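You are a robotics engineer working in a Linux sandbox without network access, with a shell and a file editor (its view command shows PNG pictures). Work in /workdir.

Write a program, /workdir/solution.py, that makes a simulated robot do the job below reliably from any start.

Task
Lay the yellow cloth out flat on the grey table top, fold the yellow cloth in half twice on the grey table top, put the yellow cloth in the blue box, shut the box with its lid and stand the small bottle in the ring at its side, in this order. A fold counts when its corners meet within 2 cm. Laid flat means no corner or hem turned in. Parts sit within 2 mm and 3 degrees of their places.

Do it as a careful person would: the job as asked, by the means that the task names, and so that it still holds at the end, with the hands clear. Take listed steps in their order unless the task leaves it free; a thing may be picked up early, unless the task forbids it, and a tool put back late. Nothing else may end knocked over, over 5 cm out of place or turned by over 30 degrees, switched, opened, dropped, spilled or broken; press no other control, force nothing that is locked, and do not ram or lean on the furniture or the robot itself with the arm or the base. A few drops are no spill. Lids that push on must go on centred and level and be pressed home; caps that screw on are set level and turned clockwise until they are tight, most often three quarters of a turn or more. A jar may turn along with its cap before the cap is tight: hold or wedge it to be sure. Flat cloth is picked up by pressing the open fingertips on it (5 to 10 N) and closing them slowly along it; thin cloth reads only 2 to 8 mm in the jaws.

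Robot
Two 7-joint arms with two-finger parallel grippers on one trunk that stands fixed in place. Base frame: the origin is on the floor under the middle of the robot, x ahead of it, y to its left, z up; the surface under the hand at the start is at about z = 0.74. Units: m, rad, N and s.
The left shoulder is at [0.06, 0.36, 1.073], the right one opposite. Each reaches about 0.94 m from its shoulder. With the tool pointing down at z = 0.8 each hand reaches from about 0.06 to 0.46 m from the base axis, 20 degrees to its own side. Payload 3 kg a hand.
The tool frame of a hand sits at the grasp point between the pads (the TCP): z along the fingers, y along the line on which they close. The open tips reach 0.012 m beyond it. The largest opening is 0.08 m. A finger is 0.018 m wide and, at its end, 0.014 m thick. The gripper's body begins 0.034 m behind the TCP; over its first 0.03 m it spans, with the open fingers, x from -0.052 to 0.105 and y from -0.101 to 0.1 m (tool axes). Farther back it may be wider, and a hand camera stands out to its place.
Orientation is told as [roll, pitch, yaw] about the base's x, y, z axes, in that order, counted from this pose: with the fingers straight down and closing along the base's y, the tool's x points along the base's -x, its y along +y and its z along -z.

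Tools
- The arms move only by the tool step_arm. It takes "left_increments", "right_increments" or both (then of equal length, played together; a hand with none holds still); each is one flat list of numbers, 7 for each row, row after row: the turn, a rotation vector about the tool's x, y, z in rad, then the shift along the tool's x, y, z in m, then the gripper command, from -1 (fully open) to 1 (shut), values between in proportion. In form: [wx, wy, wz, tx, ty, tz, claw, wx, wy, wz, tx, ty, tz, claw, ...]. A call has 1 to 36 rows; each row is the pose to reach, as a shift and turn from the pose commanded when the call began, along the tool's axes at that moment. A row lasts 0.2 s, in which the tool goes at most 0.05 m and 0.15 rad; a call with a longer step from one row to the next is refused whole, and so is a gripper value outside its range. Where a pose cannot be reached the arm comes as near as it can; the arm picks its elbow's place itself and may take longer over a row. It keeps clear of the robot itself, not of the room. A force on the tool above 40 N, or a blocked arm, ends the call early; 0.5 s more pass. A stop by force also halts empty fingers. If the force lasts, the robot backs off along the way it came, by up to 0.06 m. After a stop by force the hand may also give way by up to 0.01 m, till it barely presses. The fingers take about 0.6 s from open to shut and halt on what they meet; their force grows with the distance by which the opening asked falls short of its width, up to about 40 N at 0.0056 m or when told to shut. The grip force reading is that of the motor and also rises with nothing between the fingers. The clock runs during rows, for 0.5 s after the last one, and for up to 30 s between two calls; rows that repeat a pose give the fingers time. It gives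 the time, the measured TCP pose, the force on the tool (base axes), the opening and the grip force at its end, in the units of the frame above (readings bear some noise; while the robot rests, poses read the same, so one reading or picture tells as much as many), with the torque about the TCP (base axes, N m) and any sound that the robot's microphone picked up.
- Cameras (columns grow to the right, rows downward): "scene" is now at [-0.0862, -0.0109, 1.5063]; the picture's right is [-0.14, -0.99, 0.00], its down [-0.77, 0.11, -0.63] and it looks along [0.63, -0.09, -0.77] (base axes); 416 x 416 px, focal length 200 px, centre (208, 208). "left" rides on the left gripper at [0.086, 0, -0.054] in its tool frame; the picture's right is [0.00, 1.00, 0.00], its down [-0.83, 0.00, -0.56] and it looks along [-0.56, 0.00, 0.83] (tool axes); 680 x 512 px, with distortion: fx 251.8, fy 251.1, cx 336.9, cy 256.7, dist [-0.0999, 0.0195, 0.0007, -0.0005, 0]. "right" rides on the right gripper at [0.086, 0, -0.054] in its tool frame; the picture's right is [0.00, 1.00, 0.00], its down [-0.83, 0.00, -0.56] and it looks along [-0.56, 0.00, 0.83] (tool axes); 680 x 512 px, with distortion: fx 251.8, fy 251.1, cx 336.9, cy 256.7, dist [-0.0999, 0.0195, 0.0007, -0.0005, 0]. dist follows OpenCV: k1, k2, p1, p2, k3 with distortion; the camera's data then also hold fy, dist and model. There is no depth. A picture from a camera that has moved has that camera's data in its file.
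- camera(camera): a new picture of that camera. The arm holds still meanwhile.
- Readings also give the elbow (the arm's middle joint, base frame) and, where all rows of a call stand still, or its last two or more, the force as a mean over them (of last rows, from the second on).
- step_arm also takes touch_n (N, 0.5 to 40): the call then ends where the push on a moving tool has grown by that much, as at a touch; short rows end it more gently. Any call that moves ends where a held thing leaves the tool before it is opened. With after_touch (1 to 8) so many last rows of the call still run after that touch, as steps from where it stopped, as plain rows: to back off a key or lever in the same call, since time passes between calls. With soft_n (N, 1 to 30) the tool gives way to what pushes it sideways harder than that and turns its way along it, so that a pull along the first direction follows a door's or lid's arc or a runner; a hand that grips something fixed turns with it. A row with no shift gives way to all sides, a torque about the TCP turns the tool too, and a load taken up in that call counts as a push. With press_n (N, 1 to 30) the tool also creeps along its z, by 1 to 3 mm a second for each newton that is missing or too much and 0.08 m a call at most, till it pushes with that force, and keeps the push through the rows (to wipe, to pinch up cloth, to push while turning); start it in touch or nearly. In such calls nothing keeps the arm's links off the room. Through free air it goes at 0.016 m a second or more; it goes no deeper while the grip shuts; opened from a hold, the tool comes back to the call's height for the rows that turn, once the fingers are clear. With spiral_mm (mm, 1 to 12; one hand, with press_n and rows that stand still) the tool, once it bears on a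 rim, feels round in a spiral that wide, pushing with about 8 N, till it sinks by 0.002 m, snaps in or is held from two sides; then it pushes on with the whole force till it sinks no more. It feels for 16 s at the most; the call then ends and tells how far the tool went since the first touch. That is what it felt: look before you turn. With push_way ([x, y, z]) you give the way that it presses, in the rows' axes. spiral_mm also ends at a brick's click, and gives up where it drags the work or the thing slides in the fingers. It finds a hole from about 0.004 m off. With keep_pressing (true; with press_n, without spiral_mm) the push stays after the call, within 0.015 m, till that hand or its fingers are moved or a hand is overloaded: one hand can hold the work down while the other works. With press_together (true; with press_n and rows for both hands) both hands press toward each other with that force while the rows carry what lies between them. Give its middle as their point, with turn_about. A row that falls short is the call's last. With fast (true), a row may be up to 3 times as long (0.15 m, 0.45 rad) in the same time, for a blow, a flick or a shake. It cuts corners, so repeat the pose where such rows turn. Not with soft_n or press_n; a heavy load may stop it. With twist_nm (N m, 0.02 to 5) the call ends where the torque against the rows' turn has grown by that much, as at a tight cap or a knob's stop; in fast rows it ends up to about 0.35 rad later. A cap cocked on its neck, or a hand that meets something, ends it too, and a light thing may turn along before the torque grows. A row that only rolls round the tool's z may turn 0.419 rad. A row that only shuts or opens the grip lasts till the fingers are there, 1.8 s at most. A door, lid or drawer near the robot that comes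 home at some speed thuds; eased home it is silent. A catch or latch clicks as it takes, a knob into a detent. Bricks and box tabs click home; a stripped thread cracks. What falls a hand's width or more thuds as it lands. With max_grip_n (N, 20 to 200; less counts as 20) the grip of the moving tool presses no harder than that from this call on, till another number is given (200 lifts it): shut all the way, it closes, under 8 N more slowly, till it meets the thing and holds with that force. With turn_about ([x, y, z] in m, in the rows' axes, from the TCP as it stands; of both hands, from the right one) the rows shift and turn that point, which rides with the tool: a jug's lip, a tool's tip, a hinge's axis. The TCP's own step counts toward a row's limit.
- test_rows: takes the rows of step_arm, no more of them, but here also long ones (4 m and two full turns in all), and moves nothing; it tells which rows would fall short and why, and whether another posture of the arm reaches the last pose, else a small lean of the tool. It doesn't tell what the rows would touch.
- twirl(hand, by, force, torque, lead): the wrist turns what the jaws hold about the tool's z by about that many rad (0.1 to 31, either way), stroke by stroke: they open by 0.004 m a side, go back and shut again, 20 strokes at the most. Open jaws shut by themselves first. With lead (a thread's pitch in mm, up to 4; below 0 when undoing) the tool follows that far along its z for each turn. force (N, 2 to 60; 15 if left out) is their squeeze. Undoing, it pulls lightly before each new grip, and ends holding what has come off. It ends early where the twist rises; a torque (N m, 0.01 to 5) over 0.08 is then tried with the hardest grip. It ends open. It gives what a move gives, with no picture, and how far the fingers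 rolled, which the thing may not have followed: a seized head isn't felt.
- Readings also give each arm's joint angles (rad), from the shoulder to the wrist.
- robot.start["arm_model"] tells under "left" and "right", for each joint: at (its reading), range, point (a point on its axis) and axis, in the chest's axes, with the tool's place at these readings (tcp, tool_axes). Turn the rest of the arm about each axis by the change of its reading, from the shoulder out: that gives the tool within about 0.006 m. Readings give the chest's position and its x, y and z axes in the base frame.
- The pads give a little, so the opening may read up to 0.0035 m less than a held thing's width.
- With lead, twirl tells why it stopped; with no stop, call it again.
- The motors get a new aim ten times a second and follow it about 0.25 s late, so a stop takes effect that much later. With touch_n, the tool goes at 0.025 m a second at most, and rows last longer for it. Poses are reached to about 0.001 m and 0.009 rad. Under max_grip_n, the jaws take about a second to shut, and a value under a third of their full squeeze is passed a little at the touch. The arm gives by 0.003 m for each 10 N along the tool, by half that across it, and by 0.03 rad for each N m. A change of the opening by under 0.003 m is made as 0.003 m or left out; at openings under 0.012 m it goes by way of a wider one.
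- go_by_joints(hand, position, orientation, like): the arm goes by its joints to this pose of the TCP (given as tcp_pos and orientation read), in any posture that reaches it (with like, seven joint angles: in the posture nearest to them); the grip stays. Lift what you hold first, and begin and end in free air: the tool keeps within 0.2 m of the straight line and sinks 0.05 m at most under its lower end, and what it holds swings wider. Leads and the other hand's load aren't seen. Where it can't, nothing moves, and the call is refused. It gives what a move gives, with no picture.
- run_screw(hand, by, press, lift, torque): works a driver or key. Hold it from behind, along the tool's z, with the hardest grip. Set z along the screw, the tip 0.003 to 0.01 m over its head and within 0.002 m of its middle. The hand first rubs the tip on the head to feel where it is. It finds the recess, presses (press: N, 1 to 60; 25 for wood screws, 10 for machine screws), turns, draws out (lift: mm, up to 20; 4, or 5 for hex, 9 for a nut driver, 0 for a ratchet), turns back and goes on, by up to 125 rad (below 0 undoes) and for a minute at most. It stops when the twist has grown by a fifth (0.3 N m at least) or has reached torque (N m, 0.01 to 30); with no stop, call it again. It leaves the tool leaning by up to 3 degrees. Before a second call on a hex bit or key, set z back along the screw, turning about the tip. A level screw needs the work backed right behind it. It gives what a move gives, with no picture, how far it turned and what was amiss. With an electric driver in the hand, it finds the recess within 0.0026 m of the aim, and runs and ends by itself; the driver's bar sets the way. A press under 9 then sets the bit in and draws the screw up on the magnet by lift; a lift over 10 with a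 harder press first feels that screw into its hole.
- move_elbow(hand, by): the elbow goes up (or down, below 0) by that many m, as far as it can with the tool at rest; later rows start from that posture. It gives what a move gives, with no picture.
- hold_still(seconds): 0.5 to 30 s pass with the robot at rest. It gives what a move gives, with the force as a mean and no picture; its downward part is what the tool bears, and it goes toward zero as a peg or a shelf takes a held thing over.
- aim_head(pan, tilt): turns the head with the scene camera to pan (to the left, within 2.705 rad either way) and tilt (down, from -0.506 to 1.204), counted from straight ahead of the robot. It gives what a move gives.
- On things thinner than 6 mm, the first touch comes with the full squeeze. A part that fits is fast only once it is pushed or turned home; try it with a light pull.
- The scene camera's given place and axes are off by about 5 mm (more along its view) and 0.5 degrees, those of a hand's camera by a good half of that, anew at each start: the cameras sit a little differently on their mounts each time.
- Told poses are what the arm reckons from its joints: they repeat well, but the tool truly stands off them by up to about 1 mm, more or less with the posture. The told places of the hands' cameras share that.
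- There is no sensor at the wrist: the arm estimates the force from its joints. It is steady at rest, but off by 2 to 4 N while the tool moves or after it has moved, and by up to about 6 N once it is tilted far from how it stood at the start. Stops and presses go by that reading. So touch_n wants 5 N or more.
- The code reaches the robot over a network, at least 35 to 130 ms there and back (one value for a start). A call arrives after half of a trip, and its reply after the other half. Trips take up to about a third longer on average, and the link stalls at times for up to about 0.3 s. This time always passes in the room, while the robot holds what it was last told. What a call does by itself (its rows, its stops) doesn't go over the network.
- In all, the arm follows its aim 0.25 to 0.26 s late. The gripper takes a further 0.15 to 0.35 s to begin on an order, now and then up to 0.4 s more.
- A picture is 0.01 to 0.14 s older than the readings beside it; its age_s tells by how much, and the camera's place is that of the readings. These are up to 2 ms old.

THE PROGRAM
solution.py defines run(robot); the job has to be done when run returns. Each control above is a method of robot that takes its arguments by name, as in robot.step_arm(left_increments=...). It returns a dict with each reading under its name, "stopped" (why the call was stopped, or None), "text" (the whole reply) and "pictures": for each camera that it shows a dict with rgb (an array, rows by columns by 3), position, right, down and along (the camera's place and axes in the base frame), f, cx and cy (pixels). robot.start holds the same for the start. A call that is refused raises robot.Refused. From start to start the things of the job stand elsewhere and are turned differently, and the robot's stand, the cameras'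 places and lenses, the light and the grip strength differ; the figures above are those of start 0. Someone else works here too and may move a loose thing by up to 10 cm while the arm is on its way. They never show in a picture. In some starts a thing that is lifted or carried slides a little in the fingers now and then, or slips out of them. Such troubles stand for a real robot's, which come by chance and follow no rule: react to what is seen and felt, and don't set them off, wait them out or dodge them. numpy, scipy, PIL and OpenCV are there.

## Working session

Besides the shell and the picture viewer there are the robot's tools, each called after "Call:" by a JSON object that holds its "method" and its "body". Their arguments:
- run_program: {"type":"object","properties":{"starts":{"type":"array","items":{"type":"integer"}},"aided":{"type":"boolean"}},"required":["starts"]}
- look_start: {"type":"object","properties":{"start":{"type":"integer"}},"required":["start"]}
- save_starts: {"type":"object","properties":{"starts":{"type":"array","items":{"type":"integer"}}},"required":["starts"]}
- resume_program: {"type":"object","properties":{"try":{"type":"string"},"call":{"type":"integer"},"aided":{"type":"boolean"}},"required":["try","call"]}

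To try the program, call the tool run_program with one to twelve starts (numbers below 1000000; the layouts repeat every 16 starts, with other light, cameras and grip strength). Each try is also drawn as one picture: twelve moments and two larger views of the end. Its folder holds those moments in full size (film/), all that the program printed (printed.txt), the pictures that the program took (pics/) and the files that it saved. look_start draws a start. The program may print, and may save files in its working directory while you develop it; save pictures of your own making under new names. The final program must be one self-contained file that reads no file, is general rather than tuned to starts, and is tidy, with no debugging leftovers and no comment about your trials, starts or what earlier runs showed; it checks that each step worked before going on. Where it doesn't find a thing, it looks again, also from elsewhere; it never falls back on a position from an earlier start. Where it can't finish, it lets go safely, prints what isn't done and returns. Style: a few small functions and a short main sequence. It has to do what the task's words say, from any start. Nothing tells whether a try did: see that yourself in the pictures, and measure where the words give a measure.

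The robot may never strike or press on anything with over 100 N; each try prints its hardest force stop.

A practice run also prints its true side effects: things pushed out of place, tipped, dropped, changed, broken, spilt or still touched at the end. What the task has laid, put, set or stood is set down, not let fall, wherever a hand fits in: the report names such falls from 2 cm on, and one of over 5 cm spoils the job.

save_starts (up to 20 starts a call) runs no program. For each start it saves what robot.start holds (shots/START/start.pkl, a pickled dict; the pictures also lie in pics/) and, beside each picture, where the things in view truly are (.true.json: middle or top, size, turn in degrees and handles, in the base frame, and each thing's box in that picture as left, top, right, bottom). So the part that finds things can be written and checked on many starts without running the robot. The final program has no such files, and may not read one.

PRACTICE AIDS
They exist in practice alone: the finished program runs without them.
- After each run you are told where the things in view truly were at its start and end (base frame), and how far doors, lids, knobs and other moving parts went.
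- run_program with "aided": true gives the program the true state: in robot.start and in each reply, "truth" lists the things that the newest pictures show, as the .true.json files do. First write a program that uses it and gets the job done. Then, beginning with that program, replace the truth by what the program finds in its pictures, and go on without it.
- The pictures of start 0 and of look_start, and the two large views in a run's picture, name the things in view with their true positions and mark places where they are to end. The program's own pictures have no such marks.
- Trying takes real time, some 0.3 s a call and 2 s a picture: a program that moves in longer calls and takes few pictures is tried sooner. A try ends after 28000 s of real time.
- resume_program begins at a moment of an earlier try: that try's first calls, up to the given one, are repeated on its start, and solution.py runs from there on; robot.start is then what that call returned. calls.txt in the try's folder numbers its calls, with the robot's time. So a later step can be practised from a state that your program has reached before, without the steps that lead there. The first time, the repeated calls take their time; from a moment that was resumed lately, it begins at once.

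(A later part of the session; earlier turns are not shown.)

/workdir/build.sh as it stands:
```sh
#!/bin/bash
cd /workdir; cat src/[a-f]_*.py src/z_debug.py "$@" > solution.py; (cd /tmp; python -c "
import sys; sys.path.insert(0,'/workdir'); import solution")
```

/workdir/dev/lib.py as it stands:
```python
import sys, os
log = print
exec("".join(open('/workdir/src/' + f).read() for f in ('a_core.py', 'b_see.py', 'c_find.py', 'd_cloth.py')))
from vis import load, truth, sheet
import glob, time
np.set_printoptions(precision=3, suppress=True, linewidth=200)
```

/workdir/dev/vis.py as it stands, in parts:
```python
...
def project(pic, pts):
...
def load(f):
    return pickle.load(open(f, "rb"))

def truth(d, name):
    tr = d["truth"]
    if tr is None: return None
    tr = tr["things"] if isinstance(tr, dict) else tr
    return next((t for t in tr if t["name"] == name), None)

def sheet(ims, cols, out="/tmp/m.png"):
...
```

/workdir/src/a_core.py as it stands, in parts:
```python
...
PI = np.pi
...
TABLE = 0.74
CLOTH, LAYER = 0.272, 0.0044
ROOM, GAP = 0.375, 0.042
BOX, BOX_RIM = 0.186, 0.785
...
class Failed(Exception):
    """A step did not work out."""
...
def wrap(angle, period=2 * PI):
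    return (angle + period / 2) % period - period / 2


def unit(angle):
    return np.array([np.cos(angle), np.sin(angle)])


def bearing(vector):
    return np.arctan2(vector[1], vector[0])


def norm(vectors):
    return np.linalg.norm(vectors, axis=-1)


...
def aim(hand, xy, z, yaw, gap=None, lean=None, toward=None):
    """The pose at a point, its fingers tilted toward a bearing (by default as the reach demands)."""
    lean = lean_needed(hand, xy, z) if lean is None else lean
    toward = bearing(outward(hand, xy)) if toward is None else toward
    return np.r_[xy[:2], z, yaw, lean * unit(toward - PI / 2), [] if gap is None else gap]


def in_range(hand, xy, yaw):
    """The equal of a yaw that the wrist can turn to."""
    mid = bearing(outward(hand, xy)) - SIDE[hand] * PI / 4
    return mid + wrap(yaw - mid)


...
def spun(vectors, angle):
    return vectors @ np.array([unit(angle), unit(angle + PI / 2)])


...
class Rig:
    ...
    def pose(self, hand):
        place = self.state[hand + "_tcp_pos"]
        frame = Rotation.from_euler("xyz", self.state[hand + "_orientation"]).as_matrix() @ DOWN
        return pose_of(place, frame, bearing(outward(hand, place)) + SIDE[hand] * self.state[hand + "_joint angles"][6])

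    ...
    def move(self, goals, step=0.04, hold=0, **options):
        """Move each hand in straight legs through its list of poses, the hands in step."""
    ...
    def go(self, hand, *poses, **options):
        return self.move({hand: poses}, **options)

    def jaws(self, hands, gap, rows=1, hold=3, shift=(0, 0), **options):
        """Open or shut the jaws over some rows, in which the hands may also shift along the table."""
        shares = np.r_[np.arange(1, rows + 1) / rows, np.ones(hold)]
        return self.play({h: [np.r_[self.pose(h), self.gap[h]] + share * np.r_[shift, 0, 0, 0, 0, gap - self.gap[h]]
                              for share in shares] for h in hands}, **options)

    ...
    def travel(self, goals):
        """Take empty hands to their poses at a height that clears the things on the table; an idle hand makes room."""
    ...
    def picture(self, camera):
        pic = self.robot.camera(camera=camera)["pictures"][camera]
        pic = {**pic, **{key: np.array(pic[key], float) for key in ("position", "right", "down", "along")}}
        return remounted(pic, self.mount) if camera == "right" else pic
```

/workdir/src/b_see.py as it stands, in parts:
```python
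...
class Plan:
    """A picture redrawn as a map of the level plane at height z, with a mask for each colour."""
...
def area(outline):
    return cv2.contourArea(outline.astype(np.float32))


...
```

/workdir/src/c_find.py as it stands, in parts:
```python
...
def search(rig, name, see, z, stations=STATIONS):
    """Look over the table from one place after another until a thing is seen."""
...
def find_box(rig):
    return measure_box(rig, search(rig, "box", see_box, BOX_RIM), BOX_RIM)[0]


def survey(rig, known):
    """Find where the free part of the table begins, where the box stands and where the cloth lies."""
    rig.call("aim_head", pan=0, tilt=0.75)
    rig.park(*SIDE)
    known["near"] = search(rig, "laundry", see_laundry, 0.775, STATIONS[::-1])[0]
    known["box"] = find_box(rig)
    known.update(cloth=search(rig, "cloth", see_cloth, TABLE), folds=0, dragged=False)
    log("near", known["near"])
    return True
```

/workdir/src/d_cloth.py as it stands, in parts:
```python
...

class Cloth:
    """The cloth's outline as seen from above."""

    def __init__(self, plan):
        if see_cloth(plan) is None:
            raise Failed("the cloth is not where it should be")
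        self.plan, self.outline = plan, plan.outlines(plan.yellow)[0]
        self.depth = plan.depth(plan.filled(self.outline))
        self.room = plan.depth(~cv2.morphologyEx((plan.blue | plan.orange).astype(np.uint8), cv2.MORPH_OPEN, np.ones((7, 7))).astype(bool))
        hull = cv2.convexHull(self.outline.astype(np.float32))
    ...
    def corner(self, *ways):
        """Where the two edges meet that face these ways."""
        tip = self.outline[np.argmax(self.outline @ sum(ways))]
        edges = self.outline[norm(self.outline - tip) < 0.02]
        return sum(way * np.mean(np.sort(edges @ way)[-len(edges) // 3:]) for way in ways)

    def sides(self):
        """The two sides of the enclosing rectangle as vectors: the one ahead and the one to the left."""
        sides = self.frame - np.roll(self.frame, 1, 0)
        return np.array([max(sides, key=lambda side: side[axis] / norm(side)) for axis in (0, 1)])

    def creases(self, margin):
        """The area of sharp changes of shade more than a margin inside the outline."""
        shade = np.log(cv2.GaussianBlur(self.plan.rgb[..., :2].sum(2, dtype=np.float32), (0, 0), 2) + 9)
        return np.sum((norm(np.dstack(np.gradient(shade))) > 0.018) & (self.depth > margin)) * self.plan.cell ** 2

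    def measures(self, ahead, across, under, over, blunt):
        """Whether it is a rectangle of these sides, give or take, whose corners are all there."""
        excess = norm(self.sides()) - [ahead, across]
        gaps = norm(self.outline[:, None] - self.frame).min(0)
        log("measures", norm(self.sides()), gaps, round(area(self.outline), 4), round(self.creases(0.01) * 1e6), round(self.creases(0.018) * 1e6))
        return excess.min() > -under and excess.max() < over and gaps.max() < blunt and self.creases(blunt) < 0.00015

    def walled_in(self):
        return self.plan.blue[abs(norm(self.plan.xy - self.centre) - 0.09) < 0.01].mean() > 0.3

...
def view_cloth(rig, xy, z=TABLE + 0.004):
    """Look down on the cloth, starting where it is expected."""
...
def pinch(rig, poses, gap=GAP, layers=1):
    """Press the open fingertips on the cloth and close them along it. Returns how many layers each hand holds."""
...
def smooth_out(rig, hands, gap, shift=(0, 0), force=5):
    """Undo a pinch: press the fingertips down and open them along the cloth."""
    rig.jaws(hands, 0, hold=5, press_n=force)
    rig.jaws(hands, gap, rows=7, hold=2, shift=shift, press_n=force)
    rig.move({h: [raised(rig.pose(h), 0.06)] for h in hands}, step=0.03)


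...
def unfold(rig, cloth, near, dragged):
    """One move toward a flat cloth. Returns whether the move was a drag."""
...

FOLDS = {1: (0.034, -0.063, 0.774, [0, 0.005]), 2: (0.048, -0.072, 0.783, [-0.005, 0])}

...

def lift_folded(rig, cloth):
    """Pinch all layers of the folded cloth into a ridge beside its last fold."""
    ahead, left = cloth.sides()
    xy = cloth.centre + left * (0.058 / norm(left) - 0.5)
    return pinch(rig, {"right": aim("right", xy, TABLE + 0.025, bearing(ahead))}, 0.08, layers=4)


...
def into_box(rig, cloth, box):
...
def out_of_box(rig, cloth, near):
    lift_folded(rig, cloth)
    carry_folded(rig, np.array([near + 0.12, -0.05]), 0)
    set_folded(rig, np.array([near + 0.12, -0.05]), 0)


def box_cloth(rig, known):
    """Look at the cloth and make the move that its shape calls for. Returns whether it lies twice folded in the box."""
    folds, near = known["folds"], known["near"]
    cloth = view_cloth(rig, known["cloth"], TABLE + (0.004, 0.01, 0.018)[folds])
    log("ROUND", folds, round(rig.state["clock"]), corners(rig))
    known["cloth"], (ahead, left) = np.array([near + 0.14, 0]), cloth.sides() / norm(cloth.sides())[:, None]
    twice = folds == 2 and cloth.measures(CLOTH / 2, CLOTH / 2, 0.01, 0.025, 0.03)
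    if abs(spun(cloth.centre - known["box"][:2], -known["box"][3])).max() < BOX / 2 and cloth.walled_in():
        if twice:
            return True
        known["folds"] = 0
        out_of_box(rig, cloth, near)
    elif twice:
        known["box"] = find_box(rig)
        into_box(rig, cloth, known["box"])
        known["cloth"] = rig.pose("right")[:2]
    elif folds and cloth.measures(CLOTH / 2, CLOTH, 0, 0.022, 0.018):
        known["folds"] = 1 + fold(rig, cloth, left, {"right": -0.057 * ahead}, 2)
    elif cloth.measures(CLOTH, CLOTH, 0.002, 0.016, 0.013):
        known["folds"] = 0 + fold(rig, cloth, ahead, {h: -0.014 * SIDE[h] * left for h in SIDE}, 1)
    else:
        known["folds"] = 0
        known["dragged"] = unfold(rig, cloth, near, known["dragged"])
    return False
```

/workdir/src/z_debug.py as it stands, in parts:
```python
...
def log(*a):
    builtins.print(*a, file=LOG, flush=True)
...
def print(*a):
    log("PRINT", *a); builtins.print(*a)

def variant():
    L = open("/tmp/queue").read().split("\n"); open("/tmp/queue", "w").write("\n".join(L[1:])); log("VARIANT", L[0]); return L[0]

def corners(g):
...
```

```bash
cd /workdir && cat > dev/e32.py <<'E'
def peek(g, spot, toward, elevation, dist, tag):
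    """Camera looks at spot from the side opposite to the bearing."""
    eye = spot - dist * np.r_[np.cos(elevation) * unit(toward), -np.sin(elevation)]
    yaw = in_range("right", spot, toward)
    tcp = eye + np.r_[0.086 * unit(yaw), -0.054]
    g.travel({"right": aim("right", tcp, tcp[2], yaw, 0.08)})
    g.picture("right", tag)

def run(robot):
    g = Rig(robot); h = "right"; goal, legs, shots = eval(variant()); yaw = g.pose(h)[3]
    way, hold = unit(yaw + PI / 2), -0.057 * unit(yaw)
    P = lambda on, z, *gap: aim(h, np.array(goal) + hold + on * way, z, yaw, *gap)
    for leg in legs:
        step = leg.pop() if not isinstance(leg[-1], tuple) else 0.012
        g.go(h, *(P(*p) for p in leg), step=step, hold=2 * (len(leg) == 1 and len(leg[0]) == 3))
    c = view_cloth(g, np.array(goal) - 0.07, 0.758); log("ERR", corners(g))
    spot = np.r_[goal, 0.755]
    for toward, el, dist in ((PI / 4, 0.62, 0.2), (PI / 4, 1.0, 0.15), (PI / 4, 1.57, 0.13), (PI / 4, 2.0, 0.14), (-PI / 2, 0.9, 0.15), (0, 0.9, 0.15)):
        try: peek(g, spot, toward, el, dist, "peek")
        except Failed as why: log("PRINT", why)
E
./build.sh dev/e32.py; cat runs/09[2-5]*/log.txt | grep VARIANT
cat > /tmp/queue <<'E'
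(0.8199,0.04), [[(-0.081,0.812),(-0.066,0.783),0.02],[(-0.066,0.783,0.02)],[(-0.046,0.783,0.045),(-0.006,0.783),(0.004,0.833)]], 0
(0.8125,0.0226), [[(-0.107,0.812),(-0.092,0.783),0.02],[(-0.092,0.783,0.02)],[(-0.072,0.783,0.045),(-0.032,0.783),(-0.022,0.833)]], 0
E
```

```text
VARIANT (0.8125, 0.0226), [[(-0.087,0.812),(-0.072,0.783),0.02],[(-0.072,0.783,0.02)],[(-0.052,0.783,0.045)],[(-0.032,0.783)],[(-0.012,0.783)],[(-0.002,0.833)]], True
VARIANT (0.8199, 0.04), [[(-0.087,0.812),(-0.072,0.783),0.02],[(-0.072,0.783,0.02)],[(-0.052,0.783,0.045)],[(-0.032,0.783)],[(-0.012,0.783)],[(-0.002,0.833)]], True
VARIANT (0.8125, 0.0226), [[(-0.087,0.812),(-0.072,0.783),0.02],[(-0.072,0.783,0.02)],[(-0.052,0.783,0.045),(-0.04,0.785),(-0.01,0.808),(0,0.833)]], False
VARIANT (0.8199, 0.04), [[(-0.087,0.812),(-0.072,0.783),0.02],[(-0.072,0.783,0.02)],[(-0.052,0.783,0.045),(-0.04,0.785),(-0.01,0.808),(0,0.833)]], False
```

Call:
{"method": "resume_program", "body": {"try": "091_start5", "call": 156, "aided": true}}

```text
start 5: the program ran to its end; ended at 375 s after 20 calls; force stops 0; side effects: none; picture: runs/102_start5/film.png
truly, at the start (base frame, m): yellow cloth middle [0.549, -0.379, 0.756], its own corners [[0.525, -0.385, 0.742], [0.553, -0.503, 0.746], [0.616, -0.476, 0.744], [0.629, -0.308, 0.743]], 40% lying open; grey table top top [0.647, -0.153, 0.74], turned 90.0 degrees; cloth box top [0.404, -0.668, 0.744], turned -94.0 degrees; blue box middle [0.403, -0.686, 0.762], turned -94.0 degrees; blue lid middle [0.726, -0.623, 0.757], turned 92.0 degrees; small bottle middle [0.581, -0.8, 0.787], turned 46.0 degrees; folded orange t-shirt middle [0.499, -0.115, 0.771], turned -89.0 degrees; folded orange t-shirt middle [0.502, -0.11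, 0.75], turned -91.0 degrees; orange t-shirt middle [0.524, 0.284, 0.766], its own corners (two of the hem, then the upper outer ends) [[0.542, 0.277, 0.741], [0.508, 0.335, 0.741], [0.486, 0.371, 0.745], [0.59, 0.211, 0.741]], the middle of its top edge [0.524, 0.399, 0.741], 24% lying open
truly, at the end (base frame, m): yellow cloth middle [0.758, -0.03, 0.752], its own corners [[0.827, 0.037, 0.743], [0.813, 0.029, 0.764], [0.817, 0.041, 0.756], [0.825, 0.042, 0.749]], 27% lying open; grey table top top [0.647, -0.153, 0.74], turned 90.0 degrees; blue box middle [0.403, -0.686, 0.762], turned -94.0 degrees; small bottle middle [0.581, -0.8, 0.787], turned 46.0 degrees; orange t-shirt middle [0.524, 0.284, 0.766], its own corners (two of the hem, then the upper outer ends) [[0.542, 0.277, 0.741], [0.508, 0.335, 0.741], [0.486, 0.371, 0.745], [0.59, 0.211, 0.741]], the middle of its top edge [0.524, 0.399, 0.741], 24% lying open; folded orange t-shirt middle [0.502, -0.11, 0.75], turned -91.0 degrees; folded orange t-shirt middle [0.499, -0.115, 0.771], turned -89.0 degrees
```

Call:
{"method": "resume_program", "body": {"try": "091_start2", "call": 154, "aided": true}}

```text
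start 2: the program ran to its end; ended at 370 s after 21 calls; force stops 0; side effects: none; picture: runs/103_start2/film.png
truly, at the start (base frame, m): yellow cloth middle [0.575, -0.395, 0.758], its own corners [[0.554, -0.398, 0.743], [0.521, -0.511, 0.746], [0.656, -0.467, 0.744], [0.679, -0.354, 0.743]], 37% lying open; grey table top top [0.647, -0.153, 0.74], turned 90.0 degrees; cloth box top [0.423, -0.613, 0.744], turned -88.0 degrees; blue box middle [0.423, -0.631, 0.762], turned -88.0 degrees; blue lid middle [0.817, -0.675, 0.757], turned 21.0 degrees; small bottle middle [0.567, -0.757, 0.787], turned 131.0 degrees; folded orange t-shirt middle [0.499, -0.115, 0.771], turned -89.0 degrees; folded orange t-shirt middle [0.502, -0.11, 0.75], turned -91.0 degrees; orange t-shirt middle [0.524, 0.284, 0.766], its own corners (two of the hem, then the upper outer ends) [[0.542, 0.277, 0.741], [0.508, 0.335, 0.741], [0.486, 0.371, 0.745], [0.59, 0.211, 0.741]], the middle of its top edge [0.524, 0.399, 0.741], 24% lying open
truly, at the end (base frame, m): yellow cloth middle [0.75, -0.052, 0.752], its own corners [[0.82, 0.015, 0.743], [0.81, 0.021, 0.753], [0.803, 0.022, 0.757], [0.811, 0.006, 0.762]], 27% lying open; grey table top top [0.647, -0.153, 0.74], turned 90.0 degrees; blue box middle [0.423, -0.631, 0.762], turned -88.0 degrees; blue lid middle [0.817, -0.675, 0.757], turned 21.0 degrees; small bottle middle [0.567, -0.757, 0.787], turned 131.0 degrees; orange t-shirt middle [0.524, 0.284, 0.766], its own corners (two of the hem, then the upper outer ends) [[0.542, 0.277, 0.741], [0.508, 0.335, 0.741], [0.486, 0.371, 0.745], [0.59, 0.211, 0.741]], the middle of its top edge [0.524, 0.399, 0.741], 24% lying open; folded orange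 t-shirt middle [0.502, -0.11, 0.75], turned -91.0 degrees; folded orange t-shirt middle [0.499, -0.115, 0.771], turned -89.0 degrees
```

```bash
cd /workdir/dev && grep -h -E "ERR|PRINT" ../runs/10[23]*/log.txt; cat > crop.py <<'E'
from vis import *
import sys,os
# crop.py cols files : raw crops around the cloth's own corners
ims=[]; H=int(os.environ.get("H",60))
for f in sys.argv[2:]:
    d=load(f); t=truth(d,'yellow cloth'); c=np.array(t['own_corners']); uv=project(d['pic'],c); m=uv.mean(0).round().astype(int)
    im=cv2.getRectSubPix(d['pic']['rgb'],(2*H,2*H),tuple(map(float,m))); k=200/(2*H)
    im=cv2.resize(im,(200,200),interpolation=cv2.INTER_CUBIC); im=cv2.convertScaleAbs(im,alpha=min(2.0,200/np.percentile(im,95)))
    for j,p in enumerate((uv-m+H)*k): cv2.circle(im,tuple(p.astype(int)),1,(255,0,0),-1)
    ims.append(im)
sheet(ims,int(sys.argv[1]))
E
python crop.py 6 ../runs/102*/*peek* ../runs/103*/*peek*
```

```text
ERR PACK 17 [-13 -10  24] [-9  2 16] [-1  2  9] [ 1 -2  3]
PRINT an arm fell short of its aim
PRINT an arm fell short of its aim
ERR PACK 18 [ -4 -12  22] [-12   4  17] [-5  3 13] [ 5 -3  3]
PRINT an arm fell short of its aim
PRINT an arm fell short of its aim
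```

View /tmp/m.png

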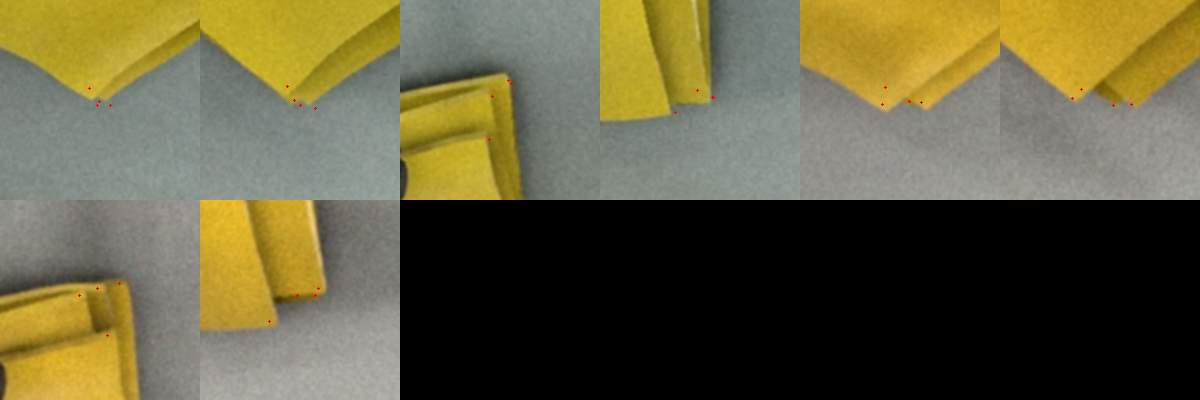

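```bash
cd /workdir/dev && cat > f2c.py <<'E'
from lib import *
import re
I=lambda a:'('+','.join(str(int(round(x*1000))) for x in a)+')'
for r in sys.argv[1:]:
    L=open(r+'/log.txt').read().split('\n')
    for i,l in enumerate(L):
        if l.startswith('FOLD') and "'left'" not in l:
            n=lambda l:int(l.split()[1])
            before=[n(x) for x in L[:i] if x.startswith('  shot') and 'view_cloth' in x][-1]
            mid=[n(x) for x in L[:i] if x.startswith('  shot')][-1]
            after=[n(x) for x in L[i:] if x.startswith('  shot') and 'view_cloth' in x]
            if not after: continue
            f=lambda k:load(glob.glob(f'{r}/s{k:03d}*')[0])
            d0,dm,d1=f(before),f(mid),f(after[0])
            c0,cm,c1=[np.array(truth(d,'yellow cloth')['own_corners']) for d in (d0,dm,d1)]
            o=np.argsort(c0[:,1]); o=[*sorted(o[:2],key=lambda k:c0[k,2]),*sorted(o[2:],key=lambda k:-c0[k,2])]
            c0,cm,c1=c0[o],cm[o],c1[o]
            cl=Cloth(Plan(d0['pic'],0.75,truth(d0,'yellow cloth')['centre'],0.34,0.001))
            ahead,way=cl.sides()/norm(cl.sides())[:,None]
            S=[cl.corner(s*ahead,-way) for s in (-1,1)]; G0=[cl.corner(s*ahead,way) for s in (-1,1)]
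            G=[Cloth(Plan(dm['pic'],0.75,g-0.108*way,0.065,0.0005)).corner(s*ahead,way) for g,s in zip(G0,(-1,1))]
            turn=bearing(G[1]-G[0])-bearing(G0[1]-G0[0]); a,w=spun(np.array([ahead,way]),turn)
            hp=dm['pose']['right'][:2]; F=np.array([a,w])
            e=F@(c1[:2,:2].mean(0)-c1[2:,:2].mean(0))
            print(r[-10:],'turn %.1f'%np.degrees(turn),'Gn-hand',I(F@(G[0]-hp)),'Gf-hand',I(F@(G[1]-hp)),'Sn-hand',I(np.array([ahead,way])@(S[0]-hp)),'Sf-hand',I(np.array([ahead,way])@(S[1]-hp)),'Gf-true',I(F@(G[1]-cm[2:,:2].mean(0))),'Sf-true',I(S[1]-c0[:2,:2].mean(0)),'len',I([way@(G0[0]-S[0]),way@(G0[1]-S[1])]),'err',I(e))
E
python f2c.py ../runs/091_start[258] ../runs/080_start*; grep -h -E "^t=.* fold " ../runs/080_start0/log.txt ../runs/091_start5/log.txt | grep -v " L " | cut -c1-75 | tail -14
```

```text
091_start2 turn -2.7 Gn-hand (-78,117) Gf-hand (58,118) Sn-hand (-78,-65) Sf-hand (57,-57) Gf-true (4,10) Sf-true (5,0) len (280,273) err (-11,21)
091_start5 turn -0.7 Gn-hand (-74,129) Gf-hand (67,128) Sn-hand (-79,-61) Sf-hand (57,-57) Gf-true (3,6) Sf-true (3,-1) len (279,274) err (-12,-8)
091_start8 turn -3.4 Gn-hand (-74,128) Gf-hand (66,129) Sn-hand (-77,-55) Sf-hand (57,-57) Gf-true (5,10) Sf-true (4,-4) len (278,280) err (-1,-7)
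080_start0 turn -2.8 Gn-hand (-77,109) Gf-hand (53,108) Sn-hand (-81,-66) Sf-hand (56,-64) Gf-true (-1,5) Sf-true (3,-4) len (285,282) err (-17,-39)
080_start0 turn 0.6 Gn-hand (-69,126) Gf-hand (72,124) Sn-hand (-71,-55) Sf-hand (63,-55) Gf-true (4,5) Sf-true (0,-3) len (274,272) err (9,-9)
080_start1 turn -4.6 Gn-hand (-64,123) Gf-hand (70,123) Sn-hand (-74,-56) Sf-hand (64,-56) Gf-true (-1,7) Sf-true (0,-2) len (282,281) err (5,-6)
080_start1 turn -2.2 Gn-hand (-73,114) Gf-hand (64,113) Sn-hand (-82,-69) Sf-hand (57,-58) Gf-true (-1,9) Sf-true (6,8) len (284,273) err (-12,20)
080_start3 turn -2.7 Gn-hand (-67,129) Gf-hand (65,132) Sn-hand (-64,-51) Sf-hand (62,-54) Gf-true (-1,11) Sf-true (-5,-8) len (285,291) err (13,-8)
t=397.2 fold R [ 0.715 -0.071  0.851  0.056 -0.003 -0.004] F=[0.8, 0.5, -1.
t=398.9 fold R [ 0.703 -0.035  0.783  0.054  0.005 -0.002] F=[0.3, -0.2, -0
t=404.9 fold R [ 0.703 -0.035  0.783  0.054  0.005 -0.002] F=[0.4, 0.0, -0.
t=407.6 fold R [ 0.699  0.035  0.832  0.055 -0.004  0.006] F=[0.5, -0.4, -2
t=599.6 fold R [ 0.707 -0.096  0.85   0.014 -0.002 -0.   ] F=[0.2, 0.2, -2.
t=601.4 fold R [ 0.716 -0.036  0.783  0.014 -0.002 -0.   ] F=[1.4, -1.1, -2
t=602.9 fold R [ 0.715 -0.036  0.783  0.014 -0.002 -0.   ] F=[1.4, -1.0, -2
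t=605.7 fold R [ 0.714  0.034  0.834  0.014 -0.     0.   ] F=[0.7, 0.5, -2.
t=310.2 fold R [ 0.764  0.029  0.85   0.034  0.026 -0.049] F=[-1.1, -0.8, 0
t=331.6 fold R [ 0.761  0.026  0.852  0.042  0.021 -0.032] F=[-1.4, 0.4, 0.
t=346.6 fold R [ 0.767 -0.084  0.851  0.042 -0.     0.004] F=[-1.8, -2.0, -
t=348.4 fold R [ 0.766 -0.034  0.783  0.042  0.005 -0.002] F=[-1.8, -0.5, 1
t=354.4 fold R [ 0.766 -0.034  0.783  0.042  0.005 -0.002] F=[-1.6, -0.4, 0
t=357.1 fold R [ 0.763  0.036  0.833  0.043  0.038 -0.071] F=[-1.3, 0.9, -1Traceback (most recent call last):
  File "/workdir/dev/f2c.py", line 21, in <module>
    G=[Cloth(Plan(dm['pic'],0.75,g-0.108*way,0.065,0.0005)).corner(s*ahead,way) for g,s in zip(G0,(-1,1))]
       ~~~~~^^^^^^^^^^^^^^^^^^^^^^^^^^^^^^^^^^^^^^^^^^^^^^^
  File "<string>", line 477, in __init__
lib.Failed: the cloth is not where it should be
```

```bash
cd /workdir/dev && cat > f2d.py <<'E'
from lib import *
import re
I=lambda a:'('+','.join(str(int(round(x*1000))) for x in a)+')'
for r in sys.argv[1:]:
    L=open(r+'/log.txt').read().split('\n'); last=None; done=None
    for i,l in enumerate(L):
        if l.startswith('  shot') and 'view_cloth' in l: last=int(l.split()[1])
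        if ' pinch ' in l and ' L [' not in l and last and done!=last:
            d0=load(glob.glob(f'{r}/s{last:03d}*')[0]); t=truth(d0,'yellow cloth')
            c0=np.array(t['own_corners']); dd=np.sort(norm(c0[:,None,:2]-c0[:,:2])[np.triu_indices(4,1)])
            done=last
            if not(dd[1]<0.04 and dd[2]>0.24): continue
            P=[x for x in L[i:i+8] if ' pinch ' in x]
            if not any(' fold ' in x or 'smooth_out' in x for x in L[i:i+9]): continue
            hp=np.array([float(x) for x in re.search(r'R \[(.*?)\]',P[1]).group(1).split()])
            o=np.argsort(c0[:,1]); o=[*sorted(o[:2],key=lambda k:c0[k,2]),*sorted(o[2:],key=lambda k:-c0[k,2])]; c0=c0[o]
            cl=Cloth(Plan(d0['pic'],0.75,t['centre'],0.34,0.001))
            F=cl.sides()/norm(cl.sides())[:,None]; ahead,way=F
            S=[cl.corner(s*ahead,-way) for s in (-1,1)]
            line=cl.outline[(abs((cl.outline-hp[:2])@ahead)<0.01)&((cl.outline-hp[:2])@way<0)]
            print(r[-10:],'B',I(F@(c0[0,:2]-hp[:2])),'T',I(F@(c0[1,:2]-hp[:2])),'zT',round(c0[1,2]*1000-740),'Sn',I(F@(S[0]-hp[:2])),'Sf',I(F@(S[1]-hp[:2])),'edge',I([np.mean((line-hp[:2])@way)]),*[re.search(r'w=([0-9.]+)',x).group(1) for x in P[-2:]], 'z',[x.split('[')[1].split()[2] for x in P[1:3]], 'F',[re.search(r'F=\[.*?,.*?, (.*?)\]',x).group(1) for x in P[1:4]])
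E
python f2d.py ../runs/091_start[258] ../runs/080_start*
```

```text
091_start2 B (50,-36) T (52,-24) zT 18 Sn (-82,-33) Sf (57,-32) edge (-29) 0.0072 0.0063 z ['0.82', '0.763'] F ['0.0', '1.1', '13.0']
091_start2 B (52,-35) T (54,-25) zT 15 Sn (-79,-39) Sf (58,-32) edge (-30) 0.0067 0.006 z ['0.82', '0.764'] F ['-0.1', '-0.1', '13.5']
091_start2 B (52,-35) T (53,-28) zT 14 Sn (-79,-40) Sf (57,-32) edge (-31) 0.0088 0.0086 z ['0.82', '0.764'] F ['-0.6', '2.0', '13.1']
091_start5 B (47,-36) T (58,-26) zT 7 Sn (-81,-34) Sf (58,-32) edge (-32) 0.007 0.0065 z ['0.82', '0.763'] F ['-0.3', '0.9', '12.8']
091_start5 B (50,-34) T (59,-29) zT 7 Sn (-78,-37) Sf (58,-33) edge (-31) 0.0097 0.0091 z ['0.821', '0.762'] F ['1.8', '1.3', '13.1']
091_start8 B (51,-32) T (56,-25) zT 9 Sn (-81,-34) Sf (56,-32) edge (-30) 0.0039 0.0039 z ['0.82', '0.762'] F ['0.1', '1.5', '14.5']
091_start8 B (51,-34) T (58,-23) zT 9 Sn (-77,-30) Sf (58,-33) edge (-24) 0.0076 0.0071 z ['0.82', '0.762'] F ['1.0', '0.4', '12.0']
080_start0 B (53,-34) T (59,-27) zT 11 Sn (-81,-32) Sf (59,-33) edge (-31) 0.0064 0.0039 z ['0.763', '0.758'] F ['-0.7', '8.7', '8.6']
080_start0 B (64,-30) T (66,-14) zT 15 Sn (-68,-27) Sf (63,-29) edge (-24) 0.0044 0.004 z ['0.763', '0.758'] F ['-0.7', '9.3', '10.1']
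080_start0 B (50,-41) T (57,-28) zT 12 Sn (-81,-41) Sf (56,-38) edge (-38) 0.0087 0.0084 z ['0.764', '0.758'] F ['-1.2', '9.0', '8.6']
080_start0 B (53,-35) T (58,-26) zT 13 Sn (-83,-34) Sf (58,-33) edge (-32) 0.0066 0.0052 z ['0.763', '0.758'] F ['-0.6', '8.8', '9.2']
080_start0 B (62,-32) T (64,-23) zT 9 Sn (-71,-31) Sf (63,-31) edge (-29) 0.0075 0.0072 z ['0.763', '0.757'] F ['-1.3', '9.2', '9.5']
080_start1 B (63,-36) T (65,-21) zT 15 Sn (-73,-31) Sf (64,-31) edge (-28) 0.0083 0.008 z ['0.763', '0.758'] F ['1.7', '7.9', '9.5']
080_start1 B (40,-50) T (61,-33) zT 8 Sn (-82,-45) Sf (57,-34) edge (-44) 0.01 0.0097 z ['0.763', '0.758'] F ['-0.7', '8.6', '8.5']
080_start3 B (60,-32) T (75,-13) zT 3 Sn (-64,-27) Sf (63,-31) edge (-26) 0.0085 0.0082 z ['0.763', '0.758'] F ['1.9', '7.7', '8.5']
080_start7 B (59,-30) T (54,-24) zT 20 Sn (-78,-36) Sf (59,-30) edge (-31) 0.0095 0.0092 z ['0.762', '0.758'] F ['0.9', '8.9', '9.2']
```

```bash
cd /workdir/dev && python - <<'E'
s=open('f2c.py').read()
s=s[:s.index("            print(r[-10:]")]+'''            fin=[x for x in L[i:] if ' fold ' in x][0]; hf=np.array([float(x) for x in re.search(r'R \\[(.*?)\\]',fin).group(1).split()])[:2]
            rs=[(e[0]-a@(hf-(G[0]+k*(G[1]-G[0])))+ahead@(hp-(S[0]+k*(S[1]-S[0])))) for k in (0,0.58,1)]
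            print(r[-10:],'turn %.1f'%np.degrees(turn),'err',I(e),'resid near/share/far',I(rs),'with yaw',I(np.array(rs)-turn*-0.06*-1), 'end',I([w@(hf-(G[0]+.58*(G[1]-G[0])))]), 'D',I([w@(G[0]+.58*(G[1]-G[0])-hp)]))
'''
open('f2e.py','w').write(s)
E
python f2e.py ../runs/091_start[258] ../runs/080_start[013]
```

```text
091_start2 turn -2.7 err (-11,21) resid near/share/far (-9,-9,-9) with yaw (-6,-6,-6) end (-78) D (118)
091_start5 turn -0.7 err (-12,-8) resid near/share/far (-8,-5,-3) with yaw (-7,-4,-2) end (-78) D (128)
091_start8 turn -3.4 err (-1,-7) resid near/share/far (-4,-1,1) with yaw (0,3,5) end (-79) D (129)
080_start0 turn -2.8 err (-17,-39) resid near/share/far (-2,-6,-9) with yaw (1,-3,-6) end (-73) D (109)
080_start0 turn 0.6 err (9,-9) resid near/share/far (1,5,7) with yaw (0,4,7) end (-66) D (125)
080_start1 turn -4.6 err (5,-6) resid near/share/far (1,-1,-3) with yaw (6,3,2) end (-71) D (123)
080_start1 turn -2.2 err (-12,20) resid near/share/far (-9,-11,-12) with yaw (-7,-8,-9) end (-67) D (114)
080_start3 turn -2.7 err (13,-8) resid near/share/far (2,6,8) with yaw (5,8,11) end (-70) D (131)
```

```bash
cd /workdir/dev && cat > meas.py <<'E'
from lib import *
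import re
I=lambda a:'('+','.join(str(int(round(x*1000))) for x in a)+')'
kind=sys.argv[1]
for r in sys.argv[2:]:
    for f in sorted(glob.glob(r+'/s*view_cloth*')):
        d=load(f); t=truth(d,'yellow cloth')
        if not t: continue
        c=np.array(t['own_corners']); dd=np.sort(norm(c[:,None,:2]-c[:,:2])[np.triu_indices(4,1)])
        k='pack' if dd[-1]<0.09 and t['lies_open']<0.33 else 'strip' if dd[1]<0.05 and dd[2]>0.23 else 'flat' if t['lies_open']>0.85 else None
        if k!=kind: continue
        z=dict(flat=0.744,strip=0.75,pack=0.758)[k]
        cl=Cloth(Plan(d['pic'],z,t['centre'],0.34,0.001))
        gaps=norm(cl.outline[:,None]-cl.frame).min(0)
        print(f.split('/')[-2][:11],f.split('/')[-1][:4],I(dict(flat=dd[:4],strip=dd[:2],pack=dd[-1:])[k]),t['lies_open'],'top',round(t['top_z']*1000-740),'sides',I(norm(cl.sides())),'gaps',I(np.sort(gaps)),'area',round(area(cl.outline)*1e4),'fill',round(area(cl.outline)/np.prod(norm(cl.sides())),3))
E
for k in flat strip pack; do python meas.py $k ../runs/091_start* ../runs/080_start* ../runs/10[23]*; echo; done
```

```text
091_start2 s017 (276,277,277,277) 1.0 top 6 sides (285,281) gaps (3,5,6,9) area 774 fill 0.967
091_start4 s021 (275,276,277,278) 1.0 top 8 sides (283,284) gaps (4,4,7,11) area 782 fill 0.972
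091_start4 s022 (276,277,277,277) 0.99 top 9 sides (284,282) gaps (4,4,7,8) area 782 fill 0.976
091_start4 s023 (276,277,277,277) 1.0 top 9 sides (284,282) gaps (4,4,7,9) area 782 fill 0.976
091_start4 s024 (275,276,276,277) 1.0 top 9 sides (284,282) gaps (4,4,8,10) area 780 fill 0.974
091_start4 s025 (275,276,276,277) 0.99 top 9 sides (282,283) gaps (4,4,8,9) area 779 fill 0.976
091_start4 s026 (276,277,277,278) 1.0 top 9 sides (283,283) gaps (3,4,8,9) area 783 fill 0.978
091_start4 s027 (275,276,276,277) 1.0 top 9 sides (283,282) gaps (4,4,7,9) area 780 fill 0.977
091_start4 s028 (276,276,277,277) 1.0 top 9 sides (285,281) gaps (3,4,8,9) area 779 fill 0.973
091_start4 s029 (276,277,277,277) 1.0 top 9 sides (284,281) gaps (3,4,8,9) area 779 fill 0.977
091_start4 s040 (274,276,277,278) 1.0 top 6 sides (282,283) gaps (3,4,7,10) area 777 fill 0.973
091_start5 s019 (276,276,277,279) 1.0 top 7 sides (282,281) gaps (3,4,4,7) area 775 fill 0.978
091_start8 s026 (275,276,277,277) 1.0 top 8 sides (283,281) gaps (3,3,6,7) area 774 fill 0.975
080_start0 s012 (272,273,275,275) 1.0 top 9 sides (277,282) gaps (5,5,5,8) area 756 fill 0.968
080_start0 s022 (270,276,277,278) 1.0 top 7 sides (278,280) gaps (3,4,5,7) area 756 fill 0.972
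080_start0 s032 (276,278,278,279) 1.0 top 7 sides (281,281) gaps (3,3,4,6) area 768 fill 0.973
080_start1 s018 (276,277,278,278) 1.0 top 7 sides (279,280) gaps (3,4,5,7) area 763 fill 0.976
080_start1 s036 (277,277,277,278) 1.0 top 8 sides (281,279) gaps (3,3,4,5) area 766 fill 0.977
080_start3 s016 (276,277,278,279) 1.0 top 7 sides (282,281) gaps (3,3,6,8) area 770 fill 0.971
080_start7 s015 (277,277,277,279) 1.0 top 6 sides (283,282) gaps (3,3,6,8) area 777 fill 0.974

091_start2 s022 (12,14) 0.52 top 23 sides (142,288) gaps (7,7,8,9) area 386 fill 0.942
091_start2 s024 (10,13) 0.5 top 23 sides (140,282) gaps (5,8,8,12) area 373 fill 0.944
091_start2 s026 (7,14) 0.5 top 23 sides (141,282) gaps (5,7,9,12) area 372 fill 0.938
091_start5 s024 (6,15) 0.52 top 17 sides (144,285) gaps (4,6,7,8) area 393 fill 0.962
091_start5 s026 (5,11) 0.51 top 16 sides (143,280) gaps (5,6,6,12) area 382 fill 0.95
091_start8 s031 (9,9) 0.51 top 18 sides (140,285) gaps (5,5,6,8) area 384 fill 0.963
091_start8 s033 (10,13) 0.51 top 18 sides (140,281) gaps (5,5,6,10) area 375 fill 0.954
080_start0 s015 (4,9) 0.52 top 14 sides (141,282) gaps (3,4,5,5) area 387 fill 0.971
080_start0 s016 (1,16) 0.51 top 29 sides (142,275) gaps (5,6,7,12) area 369 fill 0.947
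080_start0 s017 (1,18) 0.5 top 30 sides (142,274) gaps (4,6,9,13) area 367 fill 0.938
080_start0 s025 (14,16) 0.52 top 21 sides (141,286) gaps (5,7,10,13) area 381 fill 0.946
080_start0 s035 (6,10) 0.53 top 16 sides (142,280) gaps (3,4,5,6) area 382 fill 0.956
080_start0 s036 (6,9) 0.51 top 18 sides (140,275) gaps (4,5,5,10) area 369 fill 0.954
080_start1 s021 (15,18) 0.51 top 19 sides (140,284) gaps (4,8,8,9) area 376 fill 0.944
080_start1 s039 (16,28) 0.53 top 23 sides (140,288) gaps (5,6,7,16) area 383 fill 0.948
080_start3 s019 (19,24) 0.53 top 19 sides (141,292) gaps (8,9,9,16) area 387 fill 0.94
080_start7 s018 (1,8) 0.52 top 20 sides (142,286) gaps (4,4,7,8) area 384 fill 0.946

091_start2 s029 (38) 0.29 top 46 sides (142,156) gaps (4,12,15,18) area 202 fill 0.91
091_start2 s035 (25) 0.26 top 45 sides (148,146) gaps (4,9,10,20) area 193 fill 0.888
091_start5 s029 (21) 0.28 top 37 sides (146,143) gaps (3,6,8,11) area 196 fill 0.937
091_start5 s035 (24) 0.24 top 45 sides (150,128) gaps (6,8,9,13) area 174 fill 0.905
091_start8 s036 (17) 0.27 top 43 sides (145,145) gaps (3,4,6,9) area 200 fill 0.955
091_start8 s042 (17) 0.25 top 41 sides (153,136) gaps (5,6,11,24) area 184 fill 0.884
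080_start0 s027 (68) 0.26 top 63 sides (148,131) gaps (5,13,13,15) area 171 fill 0.885
080_start0 s038 (20) 0.27 top 30 sides (151,141) gaps (3,7,8,11) area 201 fill 0.942
080_start0 s044 (35) 0.26 top 44 sides (149,141) gaps (6,10,11,15) area 190 fill 0.907
080_start1 s023 (20) 0.28 top 42 sides (145,140) gaps (3,5,7,10) area 194 fill 0.954
080_start1 s029 (27) 0.24 top 41 sides (149,131) gaps (4,7,9,16) area 179 fill 0.917
080_start1 s030 (23) 0.25 top 37 sides (145,135) gaps (5,5,11,17) area 178 fill 0.911
080_start1 s031 (23) 0.25 top 37 sides (148,131) gaps (4,8,9,14) area 181 fill 0.935
080_start1 s041 (34) 0.28 top 43 sides (145,145) gaps (3,9,12,14) area 193 fill 0.921
080_start1 s047 (27) 0.24 top 45 sides (145,131) gaps (3,7,13,17) area 172 fill 0.901
080_start3 s021 (29) 0.28 top 40 sides (152,145) gaps (7,10,13,13) area 202 fill 0.917
080_start3 s027 (52) 0.25 top 46 sides (151,135) gaps (6,10,11,20) area 183 fill 0.9
080_start7 s020 (18) 0.29 top 36 sides (158,150) gaps (5,13,14,21) area 217 fill 0.913
080_start7 s026 (43) 0.26 top 38 sides (159,138) gaps (12,13,16,18) area 198 fill 0.901
102_start5 s001 (18) 0.27 top 37 sides (144,139) gaps (3,5,8,11) area 188 fill 0.94
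103_start2 s001 (18) 0.27 top 46 sides (144,145) gaps (4,5,9,15) area 194 fill 0.931
```

```bash
cd /workdir && cp -r src src_bak_0600 && python - <<'E'
s=open('src/d_cloth.py').read()
a=s.index('    def creases(self'); b=s.index('    def walled_in')
s=s[:a]+'''    def measures(self, shape, slack=0.0):
        """Whether the outline is a rectangle of the size of a shape, with all its corners there."""
        least, most, blunt, filled = SHAPES[shape]
        sides, gaps = norm(self.sides()), norm(self.outline[:, None] - self.frame).min(0)
        log("measures", shape, sides, gaps, round(area(self.outline) / sides.prod(), 3))
        return ((sides > least).all() and (sides < most).all() and gaps.max() < blunt + slack / 5
                and area(self.outline) > (filled - slack) * sides.prod())

'''+s[b:]
s=s.replace('''class Cloth:
''','''# The least and the most that the sides measure, how blunt a corner may be, and the share of the rectangle that is filled.
SHAPES = {"flat": ((0.274, 0.274), (0.292, 0.292), 0.013, 0.96),
          "folded once": ((0.136, 0.272), (0.152, 0.291), 0.014, 0.93),
          "folded twice": ((0.136, 0.134), (0.156, 0.153), 0.017, 0.928),
          "boxed": ((0.132, 0.122), (0.162, 0.158), 0.03, 0.86)}


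class Cloth:
''')
a=s.index('FOLDS = {'); b=s.index('def lift_folded')
s=s[:a]+'''# By the number of layers: each hand's corner and its distance from it along the edge, the jaws' gap, how far
# inside the edge it pinches, and where it sets down: short of the far edge, to the side, and at what height.
FOLDS = {1: ({"right": (0, 0.014), "left": (1, -0.014)}, 0.034, 0.023, 0.063, 0.005, 0.774),
         2: ({"right": (0, 0.08)}, 0.048, 0.03, 0.06, 0.001, 0.783)}


def fold(rig, cloth, way, across, layers):
    """Pinch one edge, flip it over and take it to the edge ahead. Returns whether the pinch held all layers.

    The flip drags the cloth, so the far corners are measured again on the way. The edge is set down short
    of them; the opening fingers then roll the pinched hem out over the rest of the way.
    """
    def poses(corners, turn, *places):
        edge = unit(bearing(corners[1] - corners[0]))
        return {h: [aim(h, corners[i] + along * edge + on * spun(way, turn), z,
                        in_range(h, corners[i], bearing(along * across) + turn), *gap) for on, z, *gap in places]
                for h, (i, along) in holds.items()}

    def far_corners(on):
        pics = [rig.picture(h) for h in holds]
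        return np.array([Cloth(Plan(pics[-i], cloth.plan.z, start[i] + on * way, 0.065, 0.0005)).corner(side * across, way)
                         for i, side in enumerate((-1, 1))])

    holds, gap, inset, short, aside, z = FOLDS[layers]
    start, far = (np.array([cloth.corner(side * across, end * way) for side in (-1, 1)]) for end in (-1, 1))
    rig.travel({h: pose for h, (pose,) in poses(start, 0, (inset + 0.025 + DRAGGED, 0.85, gap)).items()})
    before = far_corners(CLOTH)
    if pinch(rig, {h: pose for h, (pose,) in poses(start, 0, (inset, TABLE + 0.016)).items()}, gap, layers) < layers:
        smooth_out(rig, holds, gap)
        return False
    rig.move(poses(start, 0, (inset, 0.81), (inset - 0.04, 0.862), (inset + 0.025, 0.85)), step=0.022, hold=1)
    slid = far_corners(CLOTH - DRAGGED) - before
    if norm(slid + DRAGGED * way).max() > 0.05:
        raise Failed("the far corners are not where they should be")
    goal = far + slid + aside * across
    turn = wrap(bearing(goal[1] - goal[0]) - bearing(far[1] - far[0]))
    free = (goal.mean(0) - rig.pose("right")[:2]) @ spun(way, turn)
    short += np.clip(5 * (0.118 - free), 0, 0.03) * (layers == 2)
    log("FOLD", layers, start.ravel(), goal.ravel(), slid.ravel(), round(turn, 3), round(free, 4), round(short, 4))
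    rig.move(poses(goal, turn, (-short - 0.015, 0.812), (-short, z)), step=0.02)
    rig.jaws(holds, 0.02, hold=2)
    rig.move(poses(goal, turn, (0.02 - short, z, 0.045), (0.06 - short, z), (0.07 - short, z + 0.05)), step=0.012)
    return True


'''+s[b:]
a=s.index('    twice = folds == 2')
s=s[:a]+'''    if abs(spun(cloth.centre - known["box"][:2], -known["box"][3])).max() < BOX / 2 and cloth.walled_in():
        if folds == 2 and cloth.measures("boxed", known["slack"]):
            return True
        known["folds"] = 0
        out_of_box(rig, cloth, near)
    elif folds == 2 and cloth.measures("folded twice", known["slack"]):
        known["box"] = find_box(rig)
        into_box(rig, cloth, known["box"])
        known["cloth"] = rig.pose("right")[:2]
    elif folds and cloth.measures("folded once", known["slack"]):
        known["folds"] = 1 + fold(rig, cloth, left, ahead, 2)
    elif cloth.measures("flat"):
        known["folds"] = 0 + fold(rig, cloth, ahead, left, 1)
    else:
        known["slack"] += 0.006 * (folds > 0)
        known["folds"] = 0
        known["dragged"] = unfold(rig, cloth, near, known["dragged"])
    return False
'''
open('src/d_cloth.py','w').write(s)
s=open('src/a_core.py').read()
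s=s.replace("CLOTH, LAYER = 0.272, 0.0044","CLOTH, LAYER, DRAGGED = 0.272, 0.0044, 0.108")
open('src/a_core.py','w').write(s)
s=open('src/c_find.py').read()
s=s.replace("folds=0, dragged=False)","folds=0, dragged=False, slack=0.0)")
open('src/c_find.py','w').write(s)
E
./build.sh
```

```text
(no output)
```

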